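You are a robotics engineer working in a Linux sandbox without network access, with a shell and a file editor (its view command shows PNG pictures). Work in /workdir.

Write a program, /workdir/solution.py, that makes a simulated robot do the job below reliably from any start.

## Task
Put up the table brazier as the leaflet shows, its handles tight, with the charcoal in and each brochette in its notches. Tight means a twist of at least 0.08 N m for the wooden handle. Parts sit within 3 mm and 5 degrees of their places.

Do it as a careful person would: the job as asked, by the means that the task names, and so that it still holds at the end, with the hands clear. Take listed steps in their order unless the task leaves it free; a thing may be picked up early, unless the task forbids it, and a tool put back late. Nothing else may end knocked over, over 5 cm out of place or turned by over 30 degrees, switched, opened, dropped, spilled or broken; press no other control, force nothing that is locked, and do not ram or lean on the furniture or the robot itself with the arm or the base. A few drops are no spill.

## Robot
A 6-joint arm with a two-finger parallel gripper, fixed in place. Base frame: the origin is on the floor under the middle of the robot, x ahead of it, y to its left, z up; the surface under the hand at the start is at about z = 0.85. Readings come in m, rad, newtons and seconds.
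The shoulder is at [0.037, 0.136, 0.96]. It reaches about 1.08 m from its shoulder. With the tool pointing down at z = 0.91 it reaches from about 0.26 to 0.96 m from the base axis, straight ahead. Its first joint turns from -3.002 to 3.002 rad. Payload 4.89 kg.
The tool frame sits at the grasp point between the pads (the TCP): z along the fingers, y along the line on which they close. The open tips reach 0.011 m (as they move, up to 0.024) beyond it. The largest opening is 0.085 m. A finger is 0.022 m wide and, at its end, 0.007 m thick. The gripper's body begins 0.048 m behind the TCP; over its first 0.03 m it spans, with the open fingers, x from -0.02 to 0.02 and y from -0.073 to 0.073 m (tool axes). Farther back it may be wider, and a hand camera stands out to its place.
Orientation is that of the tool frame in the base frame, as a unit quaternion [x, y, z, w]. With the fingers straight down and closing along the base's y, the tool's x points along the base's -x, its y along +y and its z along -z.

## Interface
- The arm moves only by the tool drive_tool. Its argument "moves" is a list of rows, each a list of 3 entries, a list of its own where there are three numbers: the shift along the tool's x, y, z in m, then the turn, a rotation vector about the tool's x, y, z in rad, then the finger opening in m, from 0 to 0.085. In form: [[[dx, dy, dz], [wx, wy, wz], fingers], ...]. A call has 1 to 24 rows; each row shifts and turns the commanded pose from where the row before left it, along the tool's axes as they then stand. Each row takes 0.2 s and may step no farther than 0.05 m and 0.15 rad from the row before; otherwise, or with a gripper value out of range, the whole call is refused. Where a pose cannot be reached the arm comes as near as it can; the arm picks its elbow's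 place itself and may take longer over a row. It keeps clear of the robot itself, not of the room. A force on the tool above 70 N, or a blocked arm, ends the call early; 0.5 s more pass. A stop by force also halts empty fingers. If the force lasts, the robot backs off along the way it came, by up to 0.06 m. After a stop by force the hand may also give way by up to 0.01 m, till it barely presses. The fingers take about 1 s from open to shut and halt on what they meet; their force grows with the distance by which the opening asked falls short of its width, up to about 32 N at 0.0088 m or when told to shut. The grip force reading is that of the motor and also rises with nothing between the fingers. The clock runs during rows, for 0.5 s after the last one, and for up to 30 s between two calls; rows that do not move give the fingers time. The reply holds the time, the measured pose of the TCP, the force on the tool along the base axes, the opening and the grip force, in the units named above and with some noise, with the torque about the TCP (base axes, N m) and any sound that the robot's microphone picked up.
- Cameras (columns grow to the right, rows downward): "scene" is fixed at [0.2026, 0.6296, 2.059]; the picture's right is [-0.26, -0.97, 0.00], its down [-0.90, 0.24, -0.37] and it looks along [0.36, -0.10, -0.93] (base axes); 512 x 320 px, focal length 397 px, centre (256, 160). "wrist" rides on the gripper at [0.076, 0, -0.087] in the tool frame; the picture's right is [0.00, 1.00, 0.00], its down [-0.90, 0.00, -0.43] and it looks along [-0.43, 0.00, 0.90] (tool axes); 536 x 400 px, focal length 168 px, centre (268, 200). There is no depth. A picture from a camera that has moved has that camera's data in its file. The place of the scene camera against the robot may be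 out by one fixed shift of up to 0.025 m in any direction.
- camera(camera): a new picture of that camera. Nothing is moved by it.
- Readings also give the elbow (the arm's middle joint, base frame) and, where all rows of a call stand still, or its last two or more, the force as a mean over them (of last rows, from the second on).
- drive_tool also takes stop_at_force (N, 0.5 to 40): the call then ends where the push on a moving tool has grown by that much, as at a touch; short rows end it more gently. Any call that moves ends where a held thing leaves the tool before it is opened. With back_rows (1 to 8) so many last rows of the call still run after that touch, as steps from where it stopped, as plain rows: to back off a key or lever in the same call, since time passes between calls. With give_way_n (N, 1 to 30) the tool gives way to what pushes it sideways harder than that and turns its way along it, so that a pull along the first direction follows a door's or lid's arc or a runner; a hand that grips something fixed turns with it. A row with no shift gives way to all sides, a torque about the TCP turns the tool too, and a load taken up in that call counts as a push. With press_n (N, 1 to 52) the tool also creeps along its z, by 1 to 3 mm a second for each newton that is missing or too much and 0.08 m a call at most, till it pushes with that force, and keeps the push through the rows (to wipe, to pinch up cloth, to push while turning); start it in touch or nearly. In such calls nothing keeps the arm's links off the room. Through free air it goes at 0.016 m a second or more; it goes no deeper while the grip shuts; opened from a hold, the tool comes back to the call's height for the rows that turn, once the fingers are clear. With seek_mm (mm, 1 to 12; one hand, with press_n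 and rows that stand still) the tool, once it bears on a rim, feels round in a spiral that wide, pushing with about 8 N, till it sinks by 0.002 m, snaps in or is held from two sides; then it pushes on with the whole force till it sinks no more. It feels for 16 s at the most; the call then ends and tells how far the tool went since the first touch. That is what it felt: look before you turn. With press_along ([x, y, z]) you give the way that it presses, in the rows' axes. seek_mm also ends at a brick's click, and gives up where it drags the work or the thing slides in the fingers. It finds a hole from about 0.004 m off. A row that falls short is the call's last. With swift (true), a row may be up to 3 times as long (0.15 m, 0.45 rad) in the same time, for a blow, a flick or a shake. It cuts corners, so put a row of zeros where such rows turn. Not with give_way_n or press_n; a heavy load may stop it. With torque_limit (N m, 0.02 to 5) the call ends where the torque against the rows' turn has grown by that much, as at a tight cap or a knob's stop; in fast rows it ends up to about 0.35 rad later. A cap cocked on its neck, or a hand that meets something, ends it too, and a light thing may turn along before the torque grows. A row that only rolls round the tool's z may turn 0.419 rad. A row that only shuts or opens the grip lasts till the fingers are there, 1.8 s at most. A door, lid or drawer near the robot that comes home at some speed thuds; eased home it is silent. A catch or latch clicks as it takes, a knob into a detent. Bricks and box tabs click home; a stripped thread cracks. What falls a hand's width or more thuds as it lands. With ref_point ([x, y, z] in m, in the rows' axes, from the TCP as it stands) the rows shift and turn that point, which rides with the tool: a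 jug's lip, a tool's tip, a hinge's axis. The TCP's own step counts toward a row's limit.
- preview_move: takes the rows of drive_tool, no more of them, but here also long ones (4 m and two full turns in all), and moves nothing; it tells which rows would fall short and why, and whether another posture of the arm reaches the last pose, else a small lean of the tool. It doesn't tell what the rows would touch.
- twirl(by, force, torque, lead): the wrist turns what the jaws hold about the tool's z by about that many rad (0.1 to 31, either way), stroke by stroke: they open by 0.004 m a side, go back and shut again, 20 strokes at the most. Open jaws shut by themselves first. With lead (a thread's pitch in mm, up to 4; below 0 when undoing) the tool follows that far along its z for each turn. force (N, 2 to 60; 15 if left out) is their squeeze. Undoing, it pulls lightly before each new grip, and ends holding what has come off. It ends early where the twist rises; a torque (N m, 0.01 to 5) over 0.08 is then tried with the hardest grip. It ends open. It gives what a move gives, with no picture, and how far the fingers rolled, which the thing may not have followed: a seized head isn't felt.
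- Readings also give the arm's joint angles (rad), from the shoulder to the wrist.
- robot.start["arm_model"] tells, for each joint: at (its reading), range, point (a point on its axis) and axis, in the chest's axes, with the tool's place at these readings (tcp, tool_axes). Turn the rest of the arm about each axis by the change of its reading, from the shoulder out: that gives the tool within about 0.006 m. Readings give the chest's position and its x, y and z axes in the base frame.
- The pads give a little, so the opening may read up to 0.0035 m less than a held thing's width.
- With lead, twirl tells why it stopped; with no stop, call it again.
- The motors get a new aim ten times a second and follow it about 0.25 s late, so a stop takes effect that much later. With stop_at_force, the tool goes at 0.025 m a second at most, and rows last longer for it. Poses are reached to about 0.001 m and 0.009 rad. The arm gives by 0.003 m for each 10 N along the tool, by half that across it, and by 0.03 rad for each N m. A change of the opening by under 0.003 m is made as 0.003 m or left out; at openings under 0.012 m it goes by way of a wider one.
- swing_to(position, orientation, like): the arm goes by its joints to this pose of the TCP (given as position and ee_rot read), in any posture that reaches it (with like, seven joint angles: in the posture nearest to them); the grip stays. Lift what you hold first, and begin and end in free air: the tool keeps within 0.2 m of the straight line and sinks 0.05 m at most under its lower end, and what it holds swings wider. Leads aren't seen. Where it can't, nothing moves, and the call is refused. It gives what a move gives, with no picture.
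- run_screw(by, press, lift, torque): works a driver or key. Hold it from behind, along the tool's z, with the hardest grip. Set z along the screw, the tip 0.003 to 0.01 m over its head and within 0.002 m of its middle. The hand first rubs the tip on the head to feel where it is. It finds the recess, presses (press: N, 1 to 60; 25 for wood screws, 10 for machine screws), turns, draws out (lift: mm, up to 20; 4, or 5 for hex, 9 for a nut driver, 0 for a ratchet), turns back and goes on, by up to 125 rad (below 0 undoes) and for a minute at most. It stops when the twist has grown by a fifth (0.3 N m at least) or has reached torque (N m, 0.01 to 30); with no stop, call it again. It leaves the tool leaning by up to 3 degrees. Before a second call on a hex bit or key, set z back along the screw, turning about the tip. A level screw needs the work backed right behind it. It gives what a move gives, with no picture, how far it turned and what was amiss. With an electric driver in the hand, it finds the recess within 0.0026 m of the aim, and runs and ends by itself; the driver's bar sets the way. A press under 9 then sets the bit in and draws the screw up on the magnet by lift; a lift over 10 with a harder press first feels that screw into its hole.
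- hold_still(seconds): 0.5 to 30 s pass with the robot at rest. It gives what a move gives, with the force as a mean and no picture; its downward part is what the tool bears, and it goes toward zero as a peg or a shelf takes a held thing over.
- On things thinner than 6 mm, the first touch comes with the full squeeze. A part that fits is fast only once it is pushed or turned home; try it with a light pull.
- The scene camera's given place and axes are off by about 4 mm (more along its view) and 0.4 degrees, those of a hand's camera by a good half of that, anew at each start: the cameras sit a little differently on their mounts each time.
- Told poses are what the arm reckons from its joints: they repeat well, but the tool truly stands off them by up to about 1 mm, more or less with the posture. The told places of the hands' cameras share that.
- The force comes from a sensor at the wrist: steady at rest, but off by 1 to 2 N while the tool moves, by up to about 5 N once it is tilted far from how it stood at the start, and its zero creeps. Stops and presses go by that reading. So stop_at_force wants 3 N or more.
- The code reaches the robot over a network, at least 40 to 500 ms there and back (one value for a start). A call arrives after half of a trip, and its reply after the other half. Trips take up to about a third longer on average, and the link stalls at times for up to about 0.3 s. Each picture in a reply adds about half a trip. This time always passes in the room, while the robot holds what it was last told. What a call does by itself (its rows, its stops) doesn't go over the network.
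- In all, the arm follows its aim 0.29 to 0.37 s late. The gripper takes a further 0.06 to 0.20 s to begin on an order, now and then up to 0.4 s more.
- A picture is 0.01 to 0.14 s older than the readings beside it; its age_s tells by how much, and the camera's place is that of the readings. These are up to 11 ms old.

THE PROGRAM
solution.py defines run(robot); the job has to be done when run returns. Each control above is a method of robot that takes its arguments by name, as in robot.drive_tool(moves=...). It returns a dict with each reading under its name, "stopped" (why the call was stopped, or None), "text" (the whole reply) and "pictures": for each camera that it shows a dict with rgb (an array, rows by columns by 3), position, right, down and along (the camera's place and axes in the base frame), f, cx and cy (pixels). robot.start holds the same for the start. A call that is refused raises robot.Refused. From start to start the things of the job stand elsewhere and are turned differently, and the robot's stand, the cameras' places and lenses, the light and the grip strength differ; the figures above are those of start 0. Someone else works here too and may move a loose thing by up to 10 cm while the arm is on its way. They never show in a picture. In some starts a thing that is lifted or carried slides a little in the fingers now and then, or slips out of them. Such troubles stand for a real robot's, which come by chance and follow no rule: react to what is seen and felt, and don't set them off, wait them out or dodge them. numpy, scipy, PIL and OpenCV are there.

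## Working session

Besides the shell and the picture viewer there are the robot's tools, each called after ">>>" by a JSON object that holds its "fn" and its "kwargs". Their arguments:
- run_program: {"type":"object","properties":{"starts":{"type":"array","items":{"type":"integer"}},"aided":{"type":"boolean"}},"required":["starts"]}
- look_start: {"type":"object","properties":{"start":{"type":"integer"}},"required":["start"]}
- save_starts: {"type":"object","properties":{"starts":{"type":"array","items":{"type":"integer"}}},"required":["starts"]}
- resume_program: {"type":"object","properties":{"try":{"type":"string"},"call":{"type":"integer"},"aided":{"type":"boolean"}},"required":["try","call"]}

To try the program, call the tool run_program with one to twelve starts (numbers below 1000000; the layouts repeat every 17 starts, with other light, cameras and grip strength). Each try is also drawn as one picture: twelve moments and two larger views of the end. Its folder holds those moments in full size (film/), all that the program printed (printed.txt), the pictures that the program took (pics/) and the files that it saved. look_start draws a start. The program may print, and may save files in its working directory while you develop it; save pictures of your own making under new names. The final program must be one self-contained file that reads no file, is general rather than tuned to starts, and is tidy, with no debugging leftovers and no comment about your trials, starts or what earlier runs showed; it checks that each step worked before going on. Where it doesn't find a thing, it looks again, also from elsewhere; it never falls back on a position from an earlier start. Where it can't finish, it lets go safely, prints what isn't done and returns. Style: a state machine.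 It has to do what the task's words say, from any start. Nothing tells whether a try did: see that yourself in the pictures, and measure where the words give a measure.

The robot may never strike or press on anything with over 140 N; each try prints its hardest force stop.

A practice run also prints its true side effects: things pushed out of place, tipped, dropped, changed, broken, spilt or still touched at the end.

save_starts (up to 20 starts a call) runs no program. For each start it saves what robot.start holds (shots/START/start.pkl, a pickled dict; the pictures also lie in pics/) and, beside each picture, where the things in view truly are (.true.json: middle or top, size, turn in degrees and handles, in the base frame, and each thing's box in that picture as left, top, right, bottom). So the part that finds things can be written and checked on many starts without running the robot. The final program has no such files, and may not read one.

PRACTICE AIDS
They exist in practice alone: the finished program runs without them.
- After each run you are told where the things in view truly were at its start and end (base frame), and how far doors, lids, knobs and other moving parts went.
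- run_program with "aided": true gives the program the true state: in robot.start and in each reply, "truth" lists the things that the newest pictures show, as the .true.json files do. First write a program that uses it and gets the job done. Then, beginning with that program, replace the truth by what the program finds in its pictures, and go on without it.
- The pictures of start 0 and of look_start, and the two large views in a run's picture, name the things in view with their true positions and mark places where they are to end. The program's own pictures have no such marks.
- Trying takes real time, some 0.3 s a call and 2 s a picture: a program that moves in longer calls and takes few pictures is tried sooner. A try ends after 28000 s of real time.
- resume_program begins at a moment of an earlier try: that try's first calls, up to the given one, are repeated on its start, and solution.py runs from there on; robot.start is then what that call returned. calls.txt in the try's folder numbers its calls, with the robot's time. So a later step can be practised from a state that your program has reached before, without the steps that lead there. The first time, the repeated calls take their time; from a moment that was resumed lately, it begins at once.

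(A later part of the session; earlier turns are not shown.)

```bash
cd /workdir; cat src/50_room.py src/55_search.py src/60_arm.py
```

```text
# ---------------------------------------------------------------- free space

class Room:
    """A height map of the table and the things on it, in the board's axes."""

    CELL = 1.5 * MM
    CORNER = np.array([-0.55, -0.9])
    CELLS = (667, 1200)
    GROWTH = (1, 1, 2, 4, 6)
    WIDEST = sum(GROWTH) * CELL

    def __init__(self, board, things):
        self.origin = board.pose
        self.back = inverse(board.pose)
        self.heights = np.full(self.CELLS, -BOARD_THICKNESS, np.float32)
        for thing in (board, *things):
            for solid in thing.shape.solids:
                self.add(carry(self.back @ thing.pose, solid))

    def add(self, solid):
        low, high = self.cell(solid.min(0)), self.cell(solid.max(0)) + 1
        xs, ys = (self.CORNER[k] + np.arange(low[k], high[k], dtype=np.float32) * self.CELL for k in (0, 1))
        top, bottom = np.full((len(xs), len(ys)), solid[:, 2].max()), solid[:, 2].min()
        for a, b, c, d in np.unique(ConvexHull(solid).equations.round(6), axis=0):
            level = (0.4 * self.CELL * math.hypot(a, b) - a * xs[:, None] - b * ys - d) / math.copysign(max(abs(c), 1e-6), c)
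            top, bottom = (np.minimum(top, level), bottom) if math.copysign(1, c) > 0 else (top, np.maximum(bottom, level))
        patch = self.heights[low[0]:high[0], low[1]:high[1]]
        patch[:] = np.where(top >= bottom - 1e-5, np.maximum(patch, top), patch)

    def cell(self, local):
        return np.clip(np.rint((local[..., :2] - self.CORNER) / self.CELL), 0, np.subtract(self.CELLS, 1)).astype(int)

    def grown(self):
        maps = [self.heights]
        for cells in self.GROWTH:
            maps.append(cv2.dilate(maps[-1], cv2.getStructuringElement(cv2.MORPH_ELLIPSE, (2 * cells + 1,) * 2)))
        return np.stack(maps, -1)

    def above(self, points):
        """How high each point stands over what lies under it."""
        local = carry(self.back, points)
        cell = self.cell(local)
        return local[..., 2] - self.heights[cell[..., 0], cell[..., 1]]

    def ground(self, points):
        """The points dropped onto what is broad enough to bear a part; none on tall things."""
        local = carry(self.back, points)
        cell = self.cell(local)
        local[:, 2] = cv2.morphologyEx(self.heights, cv2.MORPH_OPEN, np.ones((23, 23)))[cell[:, 0], cell[:, 1]]
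        return carry(self.origin, local[local[:, 2] < 0.06])

    def clearance(self, points):
        """The least distance of the points from anything in the map, up to WIDEST; below zero, inside."""
        local = carry(self.back, points)
        cell = self.cell(local)
        gaps = local[..., 2:] - self.grown[cell[..., 0], cell[..., 1]]
        return np.minimum(gaps, np.cumsum((0,) + self.GROWTH) * self.CELL).max(-1).min(-1)

    def in_sight(self, eye, points):
        shares = np.geomspace(0.03, 1, 40)[:, None, None]
        return (self.above(points + shares * (eye - points)) > -1 * MM).all(0)

    def settle(self, shape, at):
        """The pose in which the shape comes to rest here, tipping over an edge if it must."""
        middle = carry(at, shape.middle)
        points = carry(at, shape.skin) - middle
        tilt = np.eye(3)
        for step in (12, 6, 3, 1.5):
            tilts = np.array([tilt] + [turn(spin[:3, 0], k * step * DEG)[:3, :3] @ tilt for spin in spins(8) for k in (1, 2)])
            needs = -self.above(points @ tilts.transpose(0, 2, 1) + middle).min(1)
            best = np.argmin(needs + 0.2 * MM * (np.arange(len(tilts)) > 0))
            tilt = tilts[best]
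        return pose(middle + needs[best] * EZ, tilt) @ pose(-middle) @ at


# ---------------------------------------------------------------- finding things

def board_guesses(view):
    """Rough poses of the board in the scene picture, best first: a long plank of wood,
    the dark frame on its middle, the green sides along its far edge."""
    cell, height = 6 * MM, 25 * MM
    x, y = np.meshgrid(np.arange(-0.17, 0.18, cell), np.arange(-0.5, 0.5, cell), indexing="ij")
    plank = (np.abs(x + 5 * MM) < 0.115) & (np.abs(y) < 0.469)
    frame = (np.abs(x) < 0.056) & (np.abs(y) < 0.12)
    sides = (np.abs(x - 0.112) < 0.022) & (np.abs(y) < 0.23)
    patterns = np.float32([plank & ~frame & ~sides, 1 - 0.4 * plank - 1.2 * frame - 0.8 * sides, sides])
    red, green, blue = np.moveaxis(np.log(view.image + 10), -1, 0)
    features = [red - blue, green, np.maximum(green - red, -0.1)]
    floor = np.stack(np.meshgrid(np.arange(-0.1, 1.4, cell), np.arange(-1.4, 1.4, cell), [0], indexing="ij"), -1)[:, :, 0]
    faint = np.float32(0.03 * (np.indices(floor.shape[:2]).sum(0) % 2))
    found = []
    for yaw in np.arange(-60, 61, 2) * DEG:
        plane = shift(z=TABLE_HEIGHT + height) @ turn(EZ, yaw)
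        spots, inside = view.pixels(carry(plane, floor))
        match = sum(cv2.matchTemplate(np.where(inside, view.sample(feature, spots), np.median(feature)) + faint,
                                      pattern, cv2.TM_CCOEFF_NORMED) for feature, pattern in zip(features, patterns))
        corner = np.unravel_index(match.argmax(), match.shape)
        found.append((match.max(), plane @ pose(floor[corner] - (x[0, 0], y[0, 0], height - BOARD_THICKNESS))))
    return apart(found, 0.08)


def apart(scored, distance, centre=(0, 0, 0)):
    """The best of the scored poses, each with its centre at least the distance from all better ones."""
    kept, places = [], np.zeros((0, 3))
    for score, at in sorted(scored, key=lambda item: -item[0]):
        if (norm(places - carry(at, centre)) > distance).all():
            kept.append((score, at))
            places = np.vstack([places, carry(at, centre)])
    return kept


def tints(rgb):
    red, green, blue = np.moveaxis(np.log(rgb + 8), -1, 0)
    return np.stack([red - green, blue - green, green], -1)


def likeness(tint, colour):
    """How well tints, less that of the table, go with a colour: 1 within its ranges, 0 well outside."""
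    low, high = np.array(colour, np.float32).T
    outside = np.maximum(np.maximum(low - tint, tint - high), 0) / np.float32((0.07, 0.07, 0.2))
    return np.clip(1 - outside.sum(-1), 0, 1)


class Sweep:
    """A view made ready for trying many poses at once: edges by direction, colours, and what is covered."""

    BINS = 8

    def __init__(self, view, white):
        self.view = view
        self.tint = tints(view.image) - np.float32(white)
        self.colours = {}
        dx, dy = (cv2.Sobel(view.image, -1, *order) / 8 for order in ((1, 0), (0, 1)))
        even, odd = (dx * dx - dy * dy).sum(2), 2 * (dx * dy).sum(2)
        size = np.hypot(even, odd) + 1e-6
        strength = view.strength(np.sqrt(size))
        leeway = np.ones((3, 3) if view.eye[2] > TABLE_HEIGHT + 0.2 else (5, 5))
        layers = []
        for angle in np.arange(self.BINS) * 2 * math.pi / self.BINS:
            layer = strength * np.maximum((even * math.cos(angle) + odd * math.sin(angle)) / size, 0) ** 2
            layer = cv2.dilate(layer.astype(np.float32), leeway)
            layers.append(layer - 0.6 * cv2.blur(layer, (17, 17)))
        self.edges = np.stack(layers)
        self.free = np.pad(np.ones(np.subtract(size.shape, 4), np.float32), 2)
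        self.cover(view.gripper)

    def cover(self, thing):
        for solid in thing.shape.solids:
            points = carry(thing.pose, solid)
            spots, inside = self.view.pixels(points[(points - self.view.eye) @ self.view.camera[:3, 2] > 0.005])
            if inside.any():
                outline = cv2.convexHull(spots.round().astype(np.int32))
                cv2.fillConvexPoly(self.free, outline, 0)
                cv2.polylines(self.free, [outline], True, 0, 2)

    def locate(self, points, places):
        """Pixels of the points, shifted to each of the places."""
        view = self.view
        shifts, local = np.float32(places @ view.camera[:3, :3]).T, np.float32(carry(inverse(view.camera), points)).T
        x, y, z = shifts[:, :, None] + local[:, None]
        scale = np.float32(view.focal) / np.maximum(z, 1e-3)
        return tuple(np.clip(side * scale + np.float32(view.centre[k] + 0.5), 0, view.size[k] - 1).astype(np.int32)
                     for side, k in ((y, 1), (x, 0)))

    def painted(self, points, colour, places):
        """For each place, how many of the points show the colour and how many show at all, as shares."""
        if colour not in self.colours:
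            self.colours[colour] = likeness(self.tint, colour)
        pixels = self.locate(points, places)
        free = self.free[pixels]
        return np.array([(self.colours[colour][pixels] * free).mean(1), free.mean(1)])

    def outlined(self, shape, axes, places):
        """For each place, how much of the shape's outline lies on edges and how much shows, as shares."""
        middle = pose(places.mean(0), axes)
        points, ways, one, two, _ = shape.edges
        to_eye = carry(inverse(middle), self.view.eye) - points
        pick = np.flatnonzero((one * to_eye).sum(1) * (two * to_eye).sum(1) < 0)
        pick = pick[::max(1, len(pick) // 50)]
        points, ways = points[pick] @ axes.T, ways[pick] @ axes.T
        along = np.subtract(*(self.view.pixels(points + middle[:3, 3] + k * MM * ways)[0] for k in (1, 0)))
        bins = np.rint(np.arctan2(along[:, 0], -along[:, 1]) / math.pi * self.BINS).astype(int) % self.BINS
        pixels = self.locate(points, places)
        free = self.free[pixels]
        return np.array([(self.edges[(bins, *pixels)] * free).mean(1), free.mean(1)])


def pooled(shares):
    hits, shown = sum(shares)
    return hits / (shown + 0.1)


def colouring(paint, axes, places, sweeps):
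    return np.min([np.ones(len(places))] + [pooled(sweep.painted(points @ axes.T, colour, places) for sweep in sweeps)
                                            for points, colour in paint], axis=0)


def scan(shape, paint, rests, sweeps, ground):
    """Poses, best first, at which the shape's outline and colours show if it rests on the ground points."""
    found = []
    tiles = np.unique(np.floor(ground[:, :2] / 0.08), axis=0, return_inverse=True)[1]
    for tile in range(tiles.max(initial=-1) + 1):
        points = ground[tiles == tile]
        shown = [sweep.free[sweep.locate(np.zeros((1, 3)), points)].mean() for sweep in sweeps]
        order = np.argsort([(share + 0.01) ** -1 * norm(sweep.view.eye - points[0]) for share, sweep in zip(shown, sweeps)])
        near = [sweeps[k] for k in order[:3]]
        if paint and max(colouring([(box((0,), (0,), (z,)), paint[0][1])], np.eye(3), points, near).max() for z in (8, 40)) < 0.4:
            continue
        for rest in rests:
            axes = rest[:3, :3]
            places = points - (*(axes @ shape.middle)[:2], (shape.corners @ axes[2]).min() - rest[2, 3])
            coloured = colouring(paint, axes, places, near)
            places, coloured = places[coloured > 0.45], coloured[coloured > 0.45]
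            if len(places):
                scores = coloured * pooled(sweep.outlined(shape, axes, places) for sweep in near)
                best = np.argsort(-scores)[:40]
                far = best[norm(places[best] - places[best[0]]) > 0.02]
                found += [(scores[k], pose(places[k], axes)) for k in (best[0], *far[:1])]
    return apart([item for item in found if item[0] > 0.08], 0.014, shape.middle)


# ---------------------------------------------------------------- the arm

class Chain:
    """The arm's kinematics, elbow up. A posture holds base, shoulder and elbow angles,
    then the pitch, roll and spin of the tool against the plane of the arm."""

    BALL = lathe([(1000, 0), (700, -700), (0, -1000)], sides=8)[:17]

    def __init__(self, start):
        model = start["arm_model"]
        points, axes = np.array(model["point"]), unit(model["axis"])
        side = axes[1]

        def length(first, second):
            link = points[second] - points[first]
            return norm(link - (link @ side) * side)

        self.foot = points[0] + start["chest position"]
        self.upper, self.fore = length(1, 3), length(3, 4)
        self.sideways = (points[5] - points[0]) @ side
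        self.wrist = (points[5] - points[6]) @ axes[5]
        self.flange = norm(model["tcp"] - points[5] + self.wrist * axes[5])
        self.last_spin = model["range"][6][1] - 0.06

    def joints(self, posture):
        """Places of the elbow and of the three wrist joints, and the pose of the tool."""
        base, shoulder, elbow, pitch, roll, spin = posture
        plane = pose(self.foot) @ turn(EZ, base)
        first = self.upper * np.array([math.sin(shoulder), 0, math.cos(shoulder)])
        second = first + self.fore * np.array([math.sin(shoulder + elbow), 0, math.cos(shoulder + elbow)])
        third = second + self.sideways * EY
        head = plane @ pose(third) @ turn(EY, pitch) @ shift(x=self.wrist)
        tool = head @ turn(EX, roll) @ turn(EZ, spin) @ DOWNWARD @ shift(z=self.flange)
        return np.vstack([carry(plane, [first, second, third]), head[:3, 3]]), tool

    def tool(self, posture):
        return self.joints(posture)[1]

    def solve(self, tool, least_bend=0.2):
        """The posture that puts the tool at this pose, or None."""
        x, y, z = tool[:3, 3] - self.flange * tool[:3, 2] - self.foot
        radius = math.hypot(x, y)
        if radius < 0.3:
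            return None
        base = math.atan2(y, x) - math.asin(self.sideways / radius)
        axes = (turn(EZ, -base) @ tool @ DOWNWARD)[:3, :3]
        pitch, roll = math.atan2(axes[0, 2], axes[2, 2]), -math.asin(np.clip(axes[1, 2], -1, 1))
        spin = math.atan2(axes[1, 0], axes[1, 1])
        out = math.sqrt(radius ** 2 - self.sideways ** 2) - self.wrist * math.cos(pitch)
        up = z + self.wrist * math.sin(pitch)
        bend = (out ** 2 + up ** 2 - self.upper ** 2 - self.fore ** 2) / (2 * self.upper * self.fore)
        if not -0.85 < bend < math.cos(least_bend) or abs(spin) > self.last_spin or abs(roll) > 1.25:
            return None
        elbow = math.acos(bend)
        shoulder = math.atan2(out, up) - math.atan2(self.fore * math.sin(elbow), self.upper + self.fore * bend)
        return np.array([base, shoulder, elbow, pitch, roll, spin]) if shoulder + elbow - pitch > -1.05 else None

    def body(self, posture):
        """Points on the underside of the forearm and the wrist."""
        (elbow, first, second, third), tool = self.joints(posture)
        centres = [first + share * (elbow - first) for share in (0, 0.15, 0.3, 0.5)]
        centres += [(first + second) / 2, second, second + 0.3 * (second - third), third, third - 0.04 * tool[:3, 2]]
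        return (np.array(centres)[:, None] + 0.052 * self.BALL).reshape(-1, 3)


class Arm:
    """Drives the robot along poses and keeps its latest readings."""

    MOST_ROWS = 24
    LEAST_STEP = np.repeat((1 * MM, 0.5 * DEG), 3)

    def __init__(self, robot):
        self.robot = robot
        self.chain = Chain(robot.start)
        self.read(robot.start)
        self.aim = self.tool
        self.opening = min(self.width, WIDE_OPEN)
        self.correction = HOME

    def read(self, reply):
        self.reply = reply
        self.tool = pose(reply["position"], Rotation.from_quat(reply["ee_rot"]).as_matrix())
        self.width = reply["width"]
        self.force = np.array(reply.get("mean force", reply["ft_force"]))

    def drive(self, poses, **options):
        """Runs one row for each pose; tells whether the call went through to its end."""
        steps = [between(a, b) for a, b in zip([self.aim] + poses, poses)]
        rows = [[step[:3].tolist(), step[3:].tolist(), float(self.opening)] for step in steps]
        self.read(self.robot.drive_tool(moves=rows, **options))
        error = between(poses[-1], self.tool)
        arrived = not self.reply["stopped"] and norm(error[:3]) < 5 * MM and norm(error[3:]) < 0.05
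        travelled = norm(np.sum(steps, axis=0)[:3]) > 0.06
        self.aim = blend(poses[-1], self.tool, 0.3 * travelled) if arrived else self.tool
        return arrived

    def follow(self, path, stride, **options):
        """Goes through the poses in rows of the stride at most, starting and stopping gently."""
        path = [self.aim] + list(path)
        steps = np.array([between(a, b) for a, b in zip(path, path[1:])])
        costs = np.maximum(norm(steps[:, :3]) / stride, norm(steps[:, 3:]) / min(4.5 * stride, 0.14))
        marks = np.r_[0, np.cumsum(costs + 1e-6)]
        calls = math.ceil(marks[-1] / (self.MOST_ROWS - 4))
        count = math.ceil(marks[-1] / calls) + 4
        ease = np.cumsum(np.minimum(np.minimum(np.arange(1, count + 1), np.arange(count, 0, -1)), 3))
        for call in range(calls):
            places = np.interp((call + ease / ease[-1]) / calls * marks[-1], marks, np.arange(len(path)))
            starts = np.minimum(places.astype(int), len(path) - 2)
            if not self.drive([blend(path[k], path[k + 1], at - k) for k, at in zip(starts, places)], **options):
                return False
        return True

    def trim(self, goal):
        """Takes out what the readings show is left between the tool and the goal, in the arm's least steps."""
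        for _ in range(2):
            step = np.trunc(between(self.tool, goal) / self.LEAST_STEP * 1.7).clip(-1, 1) * self.LEAST_STEP
            if step.any():
                self.drive([self.aim @ nudge(step)])

    def feel(self, goal, force, stride=2 * MM):
        """Goes slowly to the goal; tells whether it got there without a touch."""
        return self.follow([goal], stride, stop_at_force=force)

    def grip(self, opening):
        """Sets the fingers and waits for them."""
        if abs(opening - self.opening) > 0.5 * MM:
            self.opening = float(np.clip(opening, 0, WIDE_OPEN))
            self.drive([self.aim] * 3)

    def twirl(self, **options):
        """Turns what the fingers hold; they end open."""
        self.read(self.robot.twirl(**options))
        self.aim, self.opening = self.tool, self.width

    def look(self):
        picture = self.robot.camera(camera="wrist")["pictures"]["wrist"]
        return View(picture, self.correction, Thing(hand(self.width, whole=False), self.tool))


class Route:
    """Finds ways for the hand, and for what it holds, through a room."""

    MARGIN = 11 * MM

    def __init__(self, chain, room, opening, load=None):
        self.chain = chain
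        self.room = room
        self.points = hand(opening).skin
        if load is not None:
            self.points = np.vstack([self.points, carry(load.pose, load.shape.skin)])
        self.droop = np.outer((np.arange(len(self.points)) >= len(hand(opening).skin)) * norm(self.points), -0.06 * EZ)

    def clearance(self, posture):
        points = carry(self.chain.tool(posture), self.points) + self.droop
        return self.room.clearance(np.vstack([points, self.chain.body(posture)]))

    def straight(self, start, goal, least_bend=0.1):
        """Postures along the straight line between two poses of the tool, or None."""
        step = between(start, goal)
        count = 1 + int(max(norm(step[:3]) / (6 * MM), norm(step[3:]) / 0.04))
        postures = [self.chain.solve(start @ nudge(step * k / count), least_bend) for k in range(count + 1)]
        if any(posture is None for posture in postures) or np.abs(np.diff(postures, axis=0)).max() > 1:
            return None
        return postures

    @staticmethod
    def swing(start, goal):
        count = 2 + int(np.abs(goal - start) @ (0.8, 0.8, 0.5, 0.25, 0.25, 0.12) / (14 * MM))
        return list(np.linspace(start, goal, count))

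    def lifts(self, tool):
        """Ways up from a pose, lowest first; they draw in toward the robot where the reach ends."""
        inward = unit((self.chain.foot - tool[:3, 3]) * (1, 1, 0))
        found = []
        for height in (0, 0.025, 0.05, 0.08, 0.12, 0.17, 0.25):
            for draw in np.array((0, 0.2, 0.4, 0.7, 1.2)) * height:
                way = self.straight(tool, pose(height * EZ + draw * inward) @ tool)
                if way:
                    found.append((height, way))
                    break
        return found

    def plan(self, start, goal):
        """Legs of tool poses that lead from the start to the goal clear of everything, or None."""
        ends = [self.chain.solve(tool, 0.02) for tool in (start, goal)]
        if any(posture is None for posture in ends):
            return None
        return self.search(ends, 0.2) or self.search(ends, 0.04)

    def search(self, ends, widening):
        """Tries ever higher ways; the clearance at either end has to widen to the margin at the given rate."""
        tools = [self.chain.tool(posture) for posture in ends]
        slack = [min(self.clearance(posture), self.MARGIN) - 1.6 * MM for posture in ends]

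        def clear(postures):
            for posture in postures[1::3] + postures[2::3] + postures[::3]:
                away = [norm(self.chain.tool(posture)[:2, 3] - end[:2, 3]) for end in tools]
                if self.clearance(posture) < min(self.MARGIN, *(room + widening * far for room, far in zip(slack, away))):
                    return False
            return True

        ups, downs = ([(0, [posture])] + [lift for lift in self.lifts(tool)[1:] if clear(lift[1])]
                      for tool, posture in zip(tools, ends))
        for (_, up), (_, down) in sorted(itertools.product(ups, downs), key=lambda pair: pair[0][0] + pair[1][0]):
            middle = (up[-1] + down[-1]) / 2
            for vias in ([], [middle + (0, -0.15, 0.15, 0, 0, 0)], [middle + (0, -0.45, 0.55, 0, 0, 0)]):
                stops = [up[-1], *vias, down[-1]]
                swings = [self.swing(a, b) for a, b in zip(stops, stops[1:])]
                if all(clear(swing) for swing in swings):
                    legs = [leg for leg in (up, *swings, down[::-1]) if len(leg) > 1]
                    return [[self.chain.tool(posture) for posture in leg[1:]] for leg in legs]
        return None
```

```bash
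cd /workdir; cat src/70_site.py src/80_plan.py
```

```text
# ---------------------------------------------------------------- the work place as it is known

LEAST_MERIT = 0.42
SURE_MERIT = 0.5
DROOP = 0.8  # radians for each metre by which a part's middle lies beside the pads
LEVEL = belief((1, 1, 0.4), (0.05, 0.05, 0.2))
UNSEEN = Shape([box((-280, 120), (-520, 650), (-12, 65))])


def grid(centre, xs, ys, step):
    """Points on a level grid round a pose, along its own axes."""
    return carry(centre, [(x, y, 0) for x in np.arange(xs[0], xs[1] + step / 2, step)
                          for y in np.arange(ys[0], ys[1] + step / 2, step)])


class Site:
    """The board, the frame and the parts that have been found."""

    def __init__(self, board_pose):
        self.board = Thing(BOARD, board_pose)
        self.frame = Thing(FRAME, raised(board_pose, FRAME_HEIGHT))
        self.parts = []
        self.surveys = 0
        self.white = np.zeros(3)

    def things(self, without=None):
        return [thing for thing in (Thing(FITTINGS, self.board.pose), self.frame, *self.parts) if thing is not without]

    def room(self, without=None):
        around = [CLUTTER] if self.surveys else [CLUTTER, UNSEEN]
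        return Room(self.board, [Thing(shape, self.board.pose) for shape in around] + self.things(without))

    def lay(self, frame_pose):
        self.frame.pose = frame_pose
        self.board.pose = raised(frame_pose, -FRAME_HEIGHT)

    def undone(self):
        return [step for step in range(len(STEPS)) if not any(part.step == step for part in self.parts)]

    def bearer(self, step):
        """The thing that a step's part sits on, and the pose in which the leaflet has that thing."""
        if STEPS[step].kind is not CHARCOAL:
            return self.frame, self.frame.pose
        grate = next(part for part in self.parts if part.kind is FIRE_GRATE)
        nominal = [self.frame.pose @ STEPS[grate.step].seat @ twin for twin in FIRE_GRATE.twins]
        return grate, min(nominal, key=lambda at: norm(between(grate.pose, at)[3:]))

    def seat(self, step):
        bearer, nominal = self.bearer(step)
        return bearer.pose @ inverse(nominal) @ self.frame.pose @ STEPS[step].seat

    def on_stud(self, part):
        return any(part.misfit(self.frame.pose @ step.seat)[0] < 0.01 for step in STEPS if step.kind is KNOB)

    def drift(self, thing, view):
        """The small shift by which a view shows a level thing off its known pose."""
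        return fit(thing.shape, thing.pose, [view], self.things(thing), LEVEL, (3, 2, 1.5)) @ inverse(thing.pose)

    def register(self, views):
        """Takes the arm's small errors out of views that show the frame."""
        for view in views:
            view.camera = inverse(self.drift(self.frame, view)) @ view.camera
        return views

    def find_frame(self, views, reach):
        """Looks for the frame near its supposed pose; tells whether it is there."""
        rests = [pose(axes=self.frame.pose[:3, :3]) @ turn(EZ, yaw * DEG) for yaw in range(-6, 7, 2)]
        ground = grid(self.board.pose, (-reach, reach), (-reach, reach), 3 * MM)
        for _, at in scan(FRAME, [], rests, [Sweep(view, self.white) for view in views], ground)[:3]:
            at = fit(FRAME, at, views, (), belief(8, (0.02, 0.02, 3)))
            if support(FRAME, at, views) > 0.4:
                self.lay(at)
                return True
        return False

    def take_white(self, views):
        """Takes the table's colour from the strip in front of the board."""
        strip = grid(raised(self.board.pose, -BOARD_THICKNESS), (-0.25, -0.14), (-0.4, 0.4), 0.02)
        seen = [view.sample(view.image, view.pixels(strip)[0][None])[0][view.sees(strip)] for view in views]
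        self.white = np.median(tints(np.vstack(seen)), axis=0)

    def merit(self, kind, at, views, others):
        """How well the views bear out a part of this kind at this pose, from 0 to 1."""
        shares = []
        for points, colour in kind.paint:
            points = carry(at, points)
            seen = [view.sample(view.image, view.pixels(points)[0][None])[0][view.sees(points, others)] for view in views]
            if len(np.vstack(seen)):
                shares.append(likeness(tints(np.vstack(seen)) - self.white, colour).mean())
        return support(kind.shape, at, views, others) * min(1, 1.5 * min(shares, default=0))

    def refine(self, kind, starts, views, others, room):
        """The best fit from several starting poses that rests on something, with its merit."""
        best = 0.0, starts[0]
        for start in starts:
            at = fit(kind.shape, start, views, others, belief(6, 12))
            heights = room.above(carry(at, kind.shape.skin))
            if heights.min() < 7 * MM and np.percentile(heights, 25) > -4 * MM:
                best = max(best, (self.merit(kind, at, views, others), at), key=lambda item: item[0])
        return best

    def measure(self, part, views, seat=None):
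        """Fits a part anew in close views; returns the merit. It is taken to stand level on what is
        under it, or in the seat that it was put in, unless the views speak against that."""
        kind, room, others, starts = part.kind, self.room(part), self.things(part), [part.pose]
        if kind is CHARCOAL:
            starts += [pose(part.middle, tilt[:3, :3]) for tilt in leans((15, 40, 90), 8)]
        merit, at = self.refine(kind, starts, views, others, room)
        at = min((at @ twin for twin in kind.twins), key=lambda twin: round(-twin[2, 2], 3))
        if seat is not None:
            seat = min((seat @ twin for twin in kind.twins), key=lambda twin: norm(between(twin, at)[3:]))
        else:
            axis = at[:3, 2 if kind.round else np.abs(at[2, :3]).argmax()]
            if abs(axis[2]) > math.cos(10 * DEG):
                seat = plumb(at, axis * np.sign(axis[2]), kind.shape.middle)
                seat = raised(seat, -room.above(carry(seat, kind.shape.skin)).min())
        if seat is not None:
            firmness = belief((3, 3, 0.2), (0.1, 0.1, 2), pose(axes=seat[:3, :3].T))
            level = fit(kind.shape, seat, views, others, firmness, (4, 2.5, 1.5))
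            if self.merit(kind, level, views, others) > merit - 0.07:
                merit, at = max(merit, self.merit(kind, level, views, others)), level
        if merit > LEAST_MERIT:
            part.pose = at
        return merit

    def confirm(self, part, view, earlier):
        """Tells whether a last view shows the part where the earlier ones did, and adds it to the fit."""
        others = self.things(part)
        at = fit(part.shape, part.pose, [view], others, belief(2, 2), (3, 2, 1.5))
        if norm(carry(at, part.shape.middle) - part.middle) > 3 * MM or self.merit(part.kind, at, [view], others) < 0.3:
            return False
        part.pose = fit(part.shape, part.pose, [view, *earlier], others, belief(2, 0.1), (2, 1.5))
        return True

    def held(self, part, taken, width, view):
        """The part's pose against the tool as a view shows it, given that at the grip. It droops where its weight
        hangs beside the pads. It may have sunk or swung between them, which a plate seen on edge does not show."""
        tool, others = view.gripper.pose, self.things(part)
        pads = shift(z=fingertip(width) - 7 * MM) @ turn(EY, math.atan2(-tool[2, 0], -tool[2, 2]))
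        grasp = inverse(taken) @ pads
        droop = DROOP * carry(taken, part.shape.middle)[1]
        guesses = [(0.2, 0, 0, 0.2, 0.1)]
        if np.ptp(carry(taken, part.shape.corners)[:, 1]) > 5 * MM:
            guesses += [(0.08, sunk, 0, 2.5, 0.3) for sunk in (4, 8)]
            guesses += [(-0.002 * abs(swing), sunk, swing, 2, 3) for sunk in (0, 4) for swing in (-22, -14, -6, 6, 14, 22)]
        best = 0.0, taken
        for trust, sunk, swing, loose_z, loose_swing in guesses:
            start = tool @ pads @ nudge((0, 0, sunk * MM, droop, swing * DEG, 0)) @ inverse(grasp)
            firmness = belief((0.2, 0.6, loose_z), (0.05 + 0.5 * abs(droop) / DEG, loose_swing, 0.02), grasp)
            at = fit(part.shape, start, [view], others, firmness, (4, 2.5, 1.5))
            best = max(best, (support(part.shape, at, [view], others) + trust, inverse(tool) @ at), key=lambda item: item[0])
        return best[1]

    def follow(self, thing, views):
        """Fits a level thing anew that may have been nudged."""
        thing.pose = fit(thing.shape, thing.pose, views, self.things(thing), LEVEL, (3, 2, 1.5))

    def audit(self, views):
        """Forgets the loose parts that the views do not show where they were."""
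        for part in [part for part in self.parts if part.step is None]:
            near, others = nearest_views(views, part.middle), self.things(part)
            at = fit(part.shape, part.pose, near, others, belief(2, 2), (3, 2, 1.5))
            if self.merit(part.kind, at, near, others) < LEAST_MERIT:
                self.parts.remove(part)

    def missing(self, kind):
        return kind.count - sum(part.kind is kind for part in self.parts)

    def admit(self, kind, rated, least):
        """Takes the best of the rated poses for missing parts of the kind, where there is room for them."""
        for merit, at in sorted(rated, key=lambda item: -item[0]):
            part = Part(kind, at)
            if merit > least and self.missing(kind) and not any(overlap(part, other) for other in self.parts):
                self.parts.append(part)

    def find(self, kind, views, area):
        """Looks in the views for the missing parts of a kind: in the board's holders, then all over the area."""
        if not self.missing(kind):
            return
        room = self.room()

        def rate(starts):
            return self.refine(kind, starts, nearest_views(views, carry(starts[0], kind.shape.middle)), self.things(), room)

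        self.admit(kind, [rate([self.board.pose @ home]) for home in kind.homes], SURE_MERIT)
        if self.missing(kind):
            sweeps = [Sweep(view, self.white) for view in views]
            for sweep, thing in itertools.product(sweeps, self.things()):
                sweep.cover(thing)
            rests = [pose(axes=self.board.pose[:3, :3]) @ rest for rest in kind.attitudes]
            peaks = scan(kind.shape, kind.paint, rests, sweeps, room.ground(area))[:2 * self.missing(kind) + 5]
            self.admit(kind, [rate([at, room.settle(kind.shape, at)]) for _, at in peaks], LEAST_MERIT)


def plumb(at, axis, pivot):
    """The pose turned about a point of its own so that the axis stands straight up."""
    point = carry(at, pivot)
    return pose(point) @ turn(np.cross(axis, EZ), angle_between(axis, EZ)) @ pose(-point) @ at


def nearest_views(views, point, count=4):
    showing = [view for view in views if view.sees(point[None])[0]] or views
    return sorted(showing, key=lambda view: norm(view.eye - point))[:count]


def overlap(first, second):
    """Whether two things reach well into each other."""
    if norm(first.middle - second.middle) > first.shape.radius + second.shape.radius:
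        return False
    depths = second.shape.depth(carry(inverse(second.pose) @ first.pose, first.shape.skin))
    return depths.max() > 4 * MM or (depths > -3 * MM).mean() > 0.6


def leans(angles, count):
    return [HOME] + [turn(spin[:3, 0], angle * DEG) for angle in angles for spin in spins(count)]


def viewpoints(route, opening, now, points, distance, earlier, yaw):
    """Tool poses that show the points well and from other sides than the earlier eyes, best first."""
    chain, target = route.chain, points.mean(0)
    posture_now = chain.solve(now, 0.02)
    exposed = route.room.above(points) > -1 * MM
    options = []
    for spin, lean, bearing in itertools.product(spins(12), leans((22, 40), 8), ((0, -0.3), (-0.4, -0.2), (0.4, -0.2), (0, -0.05))):
        tool = lean @ spin @ DOWNWARD
        camera = tool @ CAMERA_MOUNT
        way = camera[:3, :3] @ unit((*bearing, 1))
        for stretch in (1, 1.3, 1.7):
            eye = target - stretch * distance * way
            tool[:3, 3] = eye - camera[:3, 3]
            posture = chain.solve(tool, 0.25)
            if posture is not None:
                slant = angle_between(way, -EZ)
                cost = 3 * (stretch - 1) + 0.6 * angle_between(lean[:3, 2], EZ) + 3 * max(slant - 0.25 - 0.3 * bool(earlier), 0)
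                cost += sum(4 * max(0.7 - angle_between(way, target - other), 0) for other in earlier)
                cost += 0.1 * abs(posture[5]) + (0.2 * abs(posture[5] - posture_now[5]) if posture_now is not None else 0)
                cost += 2 * angle_between(spin[:3, 0], turn(EZ, yaw)[:3, 0]) if yaw is not None else 0
                options.append((cost, tool, posture))
                break
    gripper, rated = hand(opening, whole=False), []
    for cost, tool, posture in sorted(options, key=lambda option: option[0]):
        if len(rated) >= 3 and cost > rated[2][0]:
            break
        if route.clearance(posture) > 0.018:
            local = carry(inverse(tool @ CAMERA_MOUNT), points)
            seen = (np.abs(local[:, :2]) < local[:, 2:] * (1.4, 1.1)).all(1)
            seen &= ~gripper.hides(CAMERA_MOUNT[:3, 3], carry(inverse(tool), points), 2 * MM)
            seen &= route.room.in_sight(carry(tool, CAMERA_MOUNT[:3, 3]), points) | ~exposed
            rated = sorted(rated + [(cost + 5 * (1 - seen.mean()), tool)], key=lambda option: option[0])
    return [tool for _, tool in rated[:3]]


# ---------------------------------------------------------------- choosing grasps

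APPROACH = 0.036
STEEPEST = 1.1
Stand = collections.namedtuple("Stand", "cost at tool opening lift")
Plan = collections.namedtuple("Plan", "cost grasp pick place final")


def backed_off(tool, distance=APPROACH):
    return tool @ shift(z=-distance)


def tightness(clearance):
    """The cost of working at this clearance."""
    millimetres = np.asarray(clearance) / MM
    return np.where(millimetres > 1.2, 0.3 * np.maximum(8 - millimetres, 0) + 0.8 * np.maximum(4 - millimetres, 0), np.inf)


class Access:
    """How the open hand can come to the grasps on a part that lies at one pose, and rise from there."""

    TAKING = ((14 * MM, 0), (8 * MM, 0.5), (5 * MM, 1.8))
    SETTING = ((8 * MM, 0),)

    def __init__(self, chain, room, kind, at, taking):
        self.chain, self.room, self.kind = chain, room, kind
        self.slacks = self.TAKING if taking else self.SETTING
        self.stands = {}
        self.poses = at @ np.array(kind.twins)
        self.tools = self.poses[:, None] @ np.array([grasp.reach if taking else grasp.tool for grasp in kind.grasps])
        heights = np.arange(14, 75, 3) * MM
        free = room.clearance(carry(at, kind.shape.skin) + heights[:, None, None] * EZ) >= (2.5 if taking else 8) * MM
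        self.lift = heights[free.argmax() if free.any() else -1]
        slants = np.arccos(np.clip(-self.tools[..., 2, 2], -1, 1))
        self.leanings = np.where(slants < STEEPEST, slants + 3 * np.abs(self.tools[..., 2, 1]), np.inf)
        self.bounds = np.full_like(self.leanings, np.inf)
        widths = np.array([grasp.width for grasp in kind.grasps])
        for width, (slack, cost) in itertools.product(set(widths), self.slacks):
            index = np.isfinite(self.leanings) & (widths == width)
            costs = self.leanings[index] + cost + self.crowding(self.tools[index], width + slack, "corners")
            self.bounds[index] = np.minimum(self.bounds[index], costs)

    def crowding(self, tools, opening, detail):
        """The cost of having the hand at these poses; its tips may come closer to things than the rest of it."""
        points = getattr(hand(opening), detail)
        tips = points[:, 2] > fingertip(opening) - 6 * MM
        points = points @ np.swapaxes(tools[..., :3, :3], -1, -2) + tools[..., None, :3, 3]
        lowest = self.room.clearance(points[..., tips, :])
        clearance = np.minimum(lowest + 2.5 * MM, self.room.clearance(points[..., ~tips, :]))
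        return np.where(lowest > 0.6 * MM, tightness(clearance), np.inf)

    def rate(self, twin, index):
        """The best stand for one grasp with the part one way round; its cost is infinite if there is none."""
        tool, grasp = self.tools[twin, index], self.kind.grasps[index]
        postures = [self.chain.solve(at, 0.14) for at in (tool, backed_off(tool), raised(tool, self.lift + 10 * MM))]
        if any(posture is None for posture in postures) or np.ptp(postures, axis=0)[5] > 1:
            return Stand(np.inf, *[None] * 4)
        cost = self.leanings[twin, index] + 0.3 * abs(postures[0][5]) + 4 * max(0.45 - min(p[2] for p in postures), 0)
        way = np.array([backed_off(tool, share * APPROACH) for share in (0, 0.3, 0.65, 1)])
        body = tightness(self.room.clearance(self.chain.body(postures[0])) - 2 * MM)
        options = [Stand(cost + extra + max(body, *self.crowding(way, grasp.width + slack, "skin")),
                         self.poses[twin], tool, max(grasp.width + slack, 13 * MM), self.lift)
                   for slack, extra in (self.slacks if grasp.tip is None else self.slacks[:1])]
        return min(options, key=lambda option: option.cost)

    def stand(self, index):
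        """The best stand for one grasp, whichever way round the part may be."""
        if index not in self.stands:
            best = Stand(np.inf, *[None] * 4)
            for twin in np.argsort(self.bounds[:, index]):
                if self.bounds[twin, index] >= best.cost:
                    break
                best = min(best, self.rate(twin, index), key=lambda option: option.cost)
            self.stands[index] = best
        return self.stands[index]


class Planner:
    """Chooses how to take a part and how to set it down, in a room that holds everything else."""

    def __init__(self, chain, room, kind, failed=()):
        self.chain = chain
        self.room = room
        self.kind = kind
        self.costs = np.array([grasp.cost + sum(grasp is other for other in failed) for grasp in kind.grasps])
        self.known = {}

    def access(self, at, taking):
        key = at.tobytes(), taking
            self.known[key] = Access(self.chain, self.room, self.kind, at, taking)

    def direct(self, at, target, final):
        """The cheapest plan that brings the part from its pose to the target in one go."""
        picks, places = self.access(at, True), self.access(target, False)
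        costs = self.costs.copy()
        if final and self.kind is KNOB:
            costs[[angle_between(grasp.tool[:3, 2], -EZ) > 10 * DEG for grasp in self.kind.grasps]] = np.inf
        if abs(at[2, 1]) < math.cos(6 * DEG):
            costs[[grasp.tip is not None for grasp in self.kind.grasps]] = np.inf
        bounds = costs + picks.bounds.min(0) + places.bounds.min(0)
        best = Plan(np.inf, *[None] * 4)
        for index in np.argsort(bounds):
            if bounds[index] >= best.cost:
                break
            if picks.stand(index).cost < np.inf:
                pick, place = picks.stand(index), places.stand(index)
                plan = Plan(costs[index] + pick.cost + place.cost, self.kind.grasps[index], pick, place, final)
                best = min(best, plan, key=lambda option: option.cost)
        return best

    def resting_places(self, rest, start, goal):
        """A few of a rest's places that are free, the least out of the way first."""
        places, taken = self.room.origin @ np.array(rest), np.zeros((0, 3))
        for place in places[np.argsort(norm(places[:, :3, 3] - start) + norm(places[:, :3, 3] - goal))]:
            if len(taken) < 8 and (norm(taken - place[:3, 3]) > 0.07).all():
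                under = carry(place, self.kind.shape.skin)
                under[:, 2] = under[:, 2].min() + 6.1 * MM
                if self.room.clearance(under + 0.012 * np.array([[EX], [-EX], [EY], [-EY]])).min() > 5.9 * MM:
                    taken = np.vstack([taken, place[:3, 3]])
                    yield place

    def plan(self, at, seat, rests):
        """A plan that seats the part, or else one that leaves it on the table in one of the rests, from where
        it can be brought on by way of the rests before that one. Its cost is infinite if there is no way."""
        best = self.direct(at, seat, True)
        for count, rest in enumerate(rests):
            for place in self.resting_places(rest, at[:3, 3], seat[:3, 3]):
                if best.cost < 7 + count:
                    return best
                first = self.direct(at, place, False)
                if first.cost + 1.5 < best.cost:
                    cost = max(first.cost, self.plan(place, seat, rests[:count]).cost) + 1.5
                    best = min(best, first._replace(cost=cost), key=lambda option: option.cost)
        return best
```

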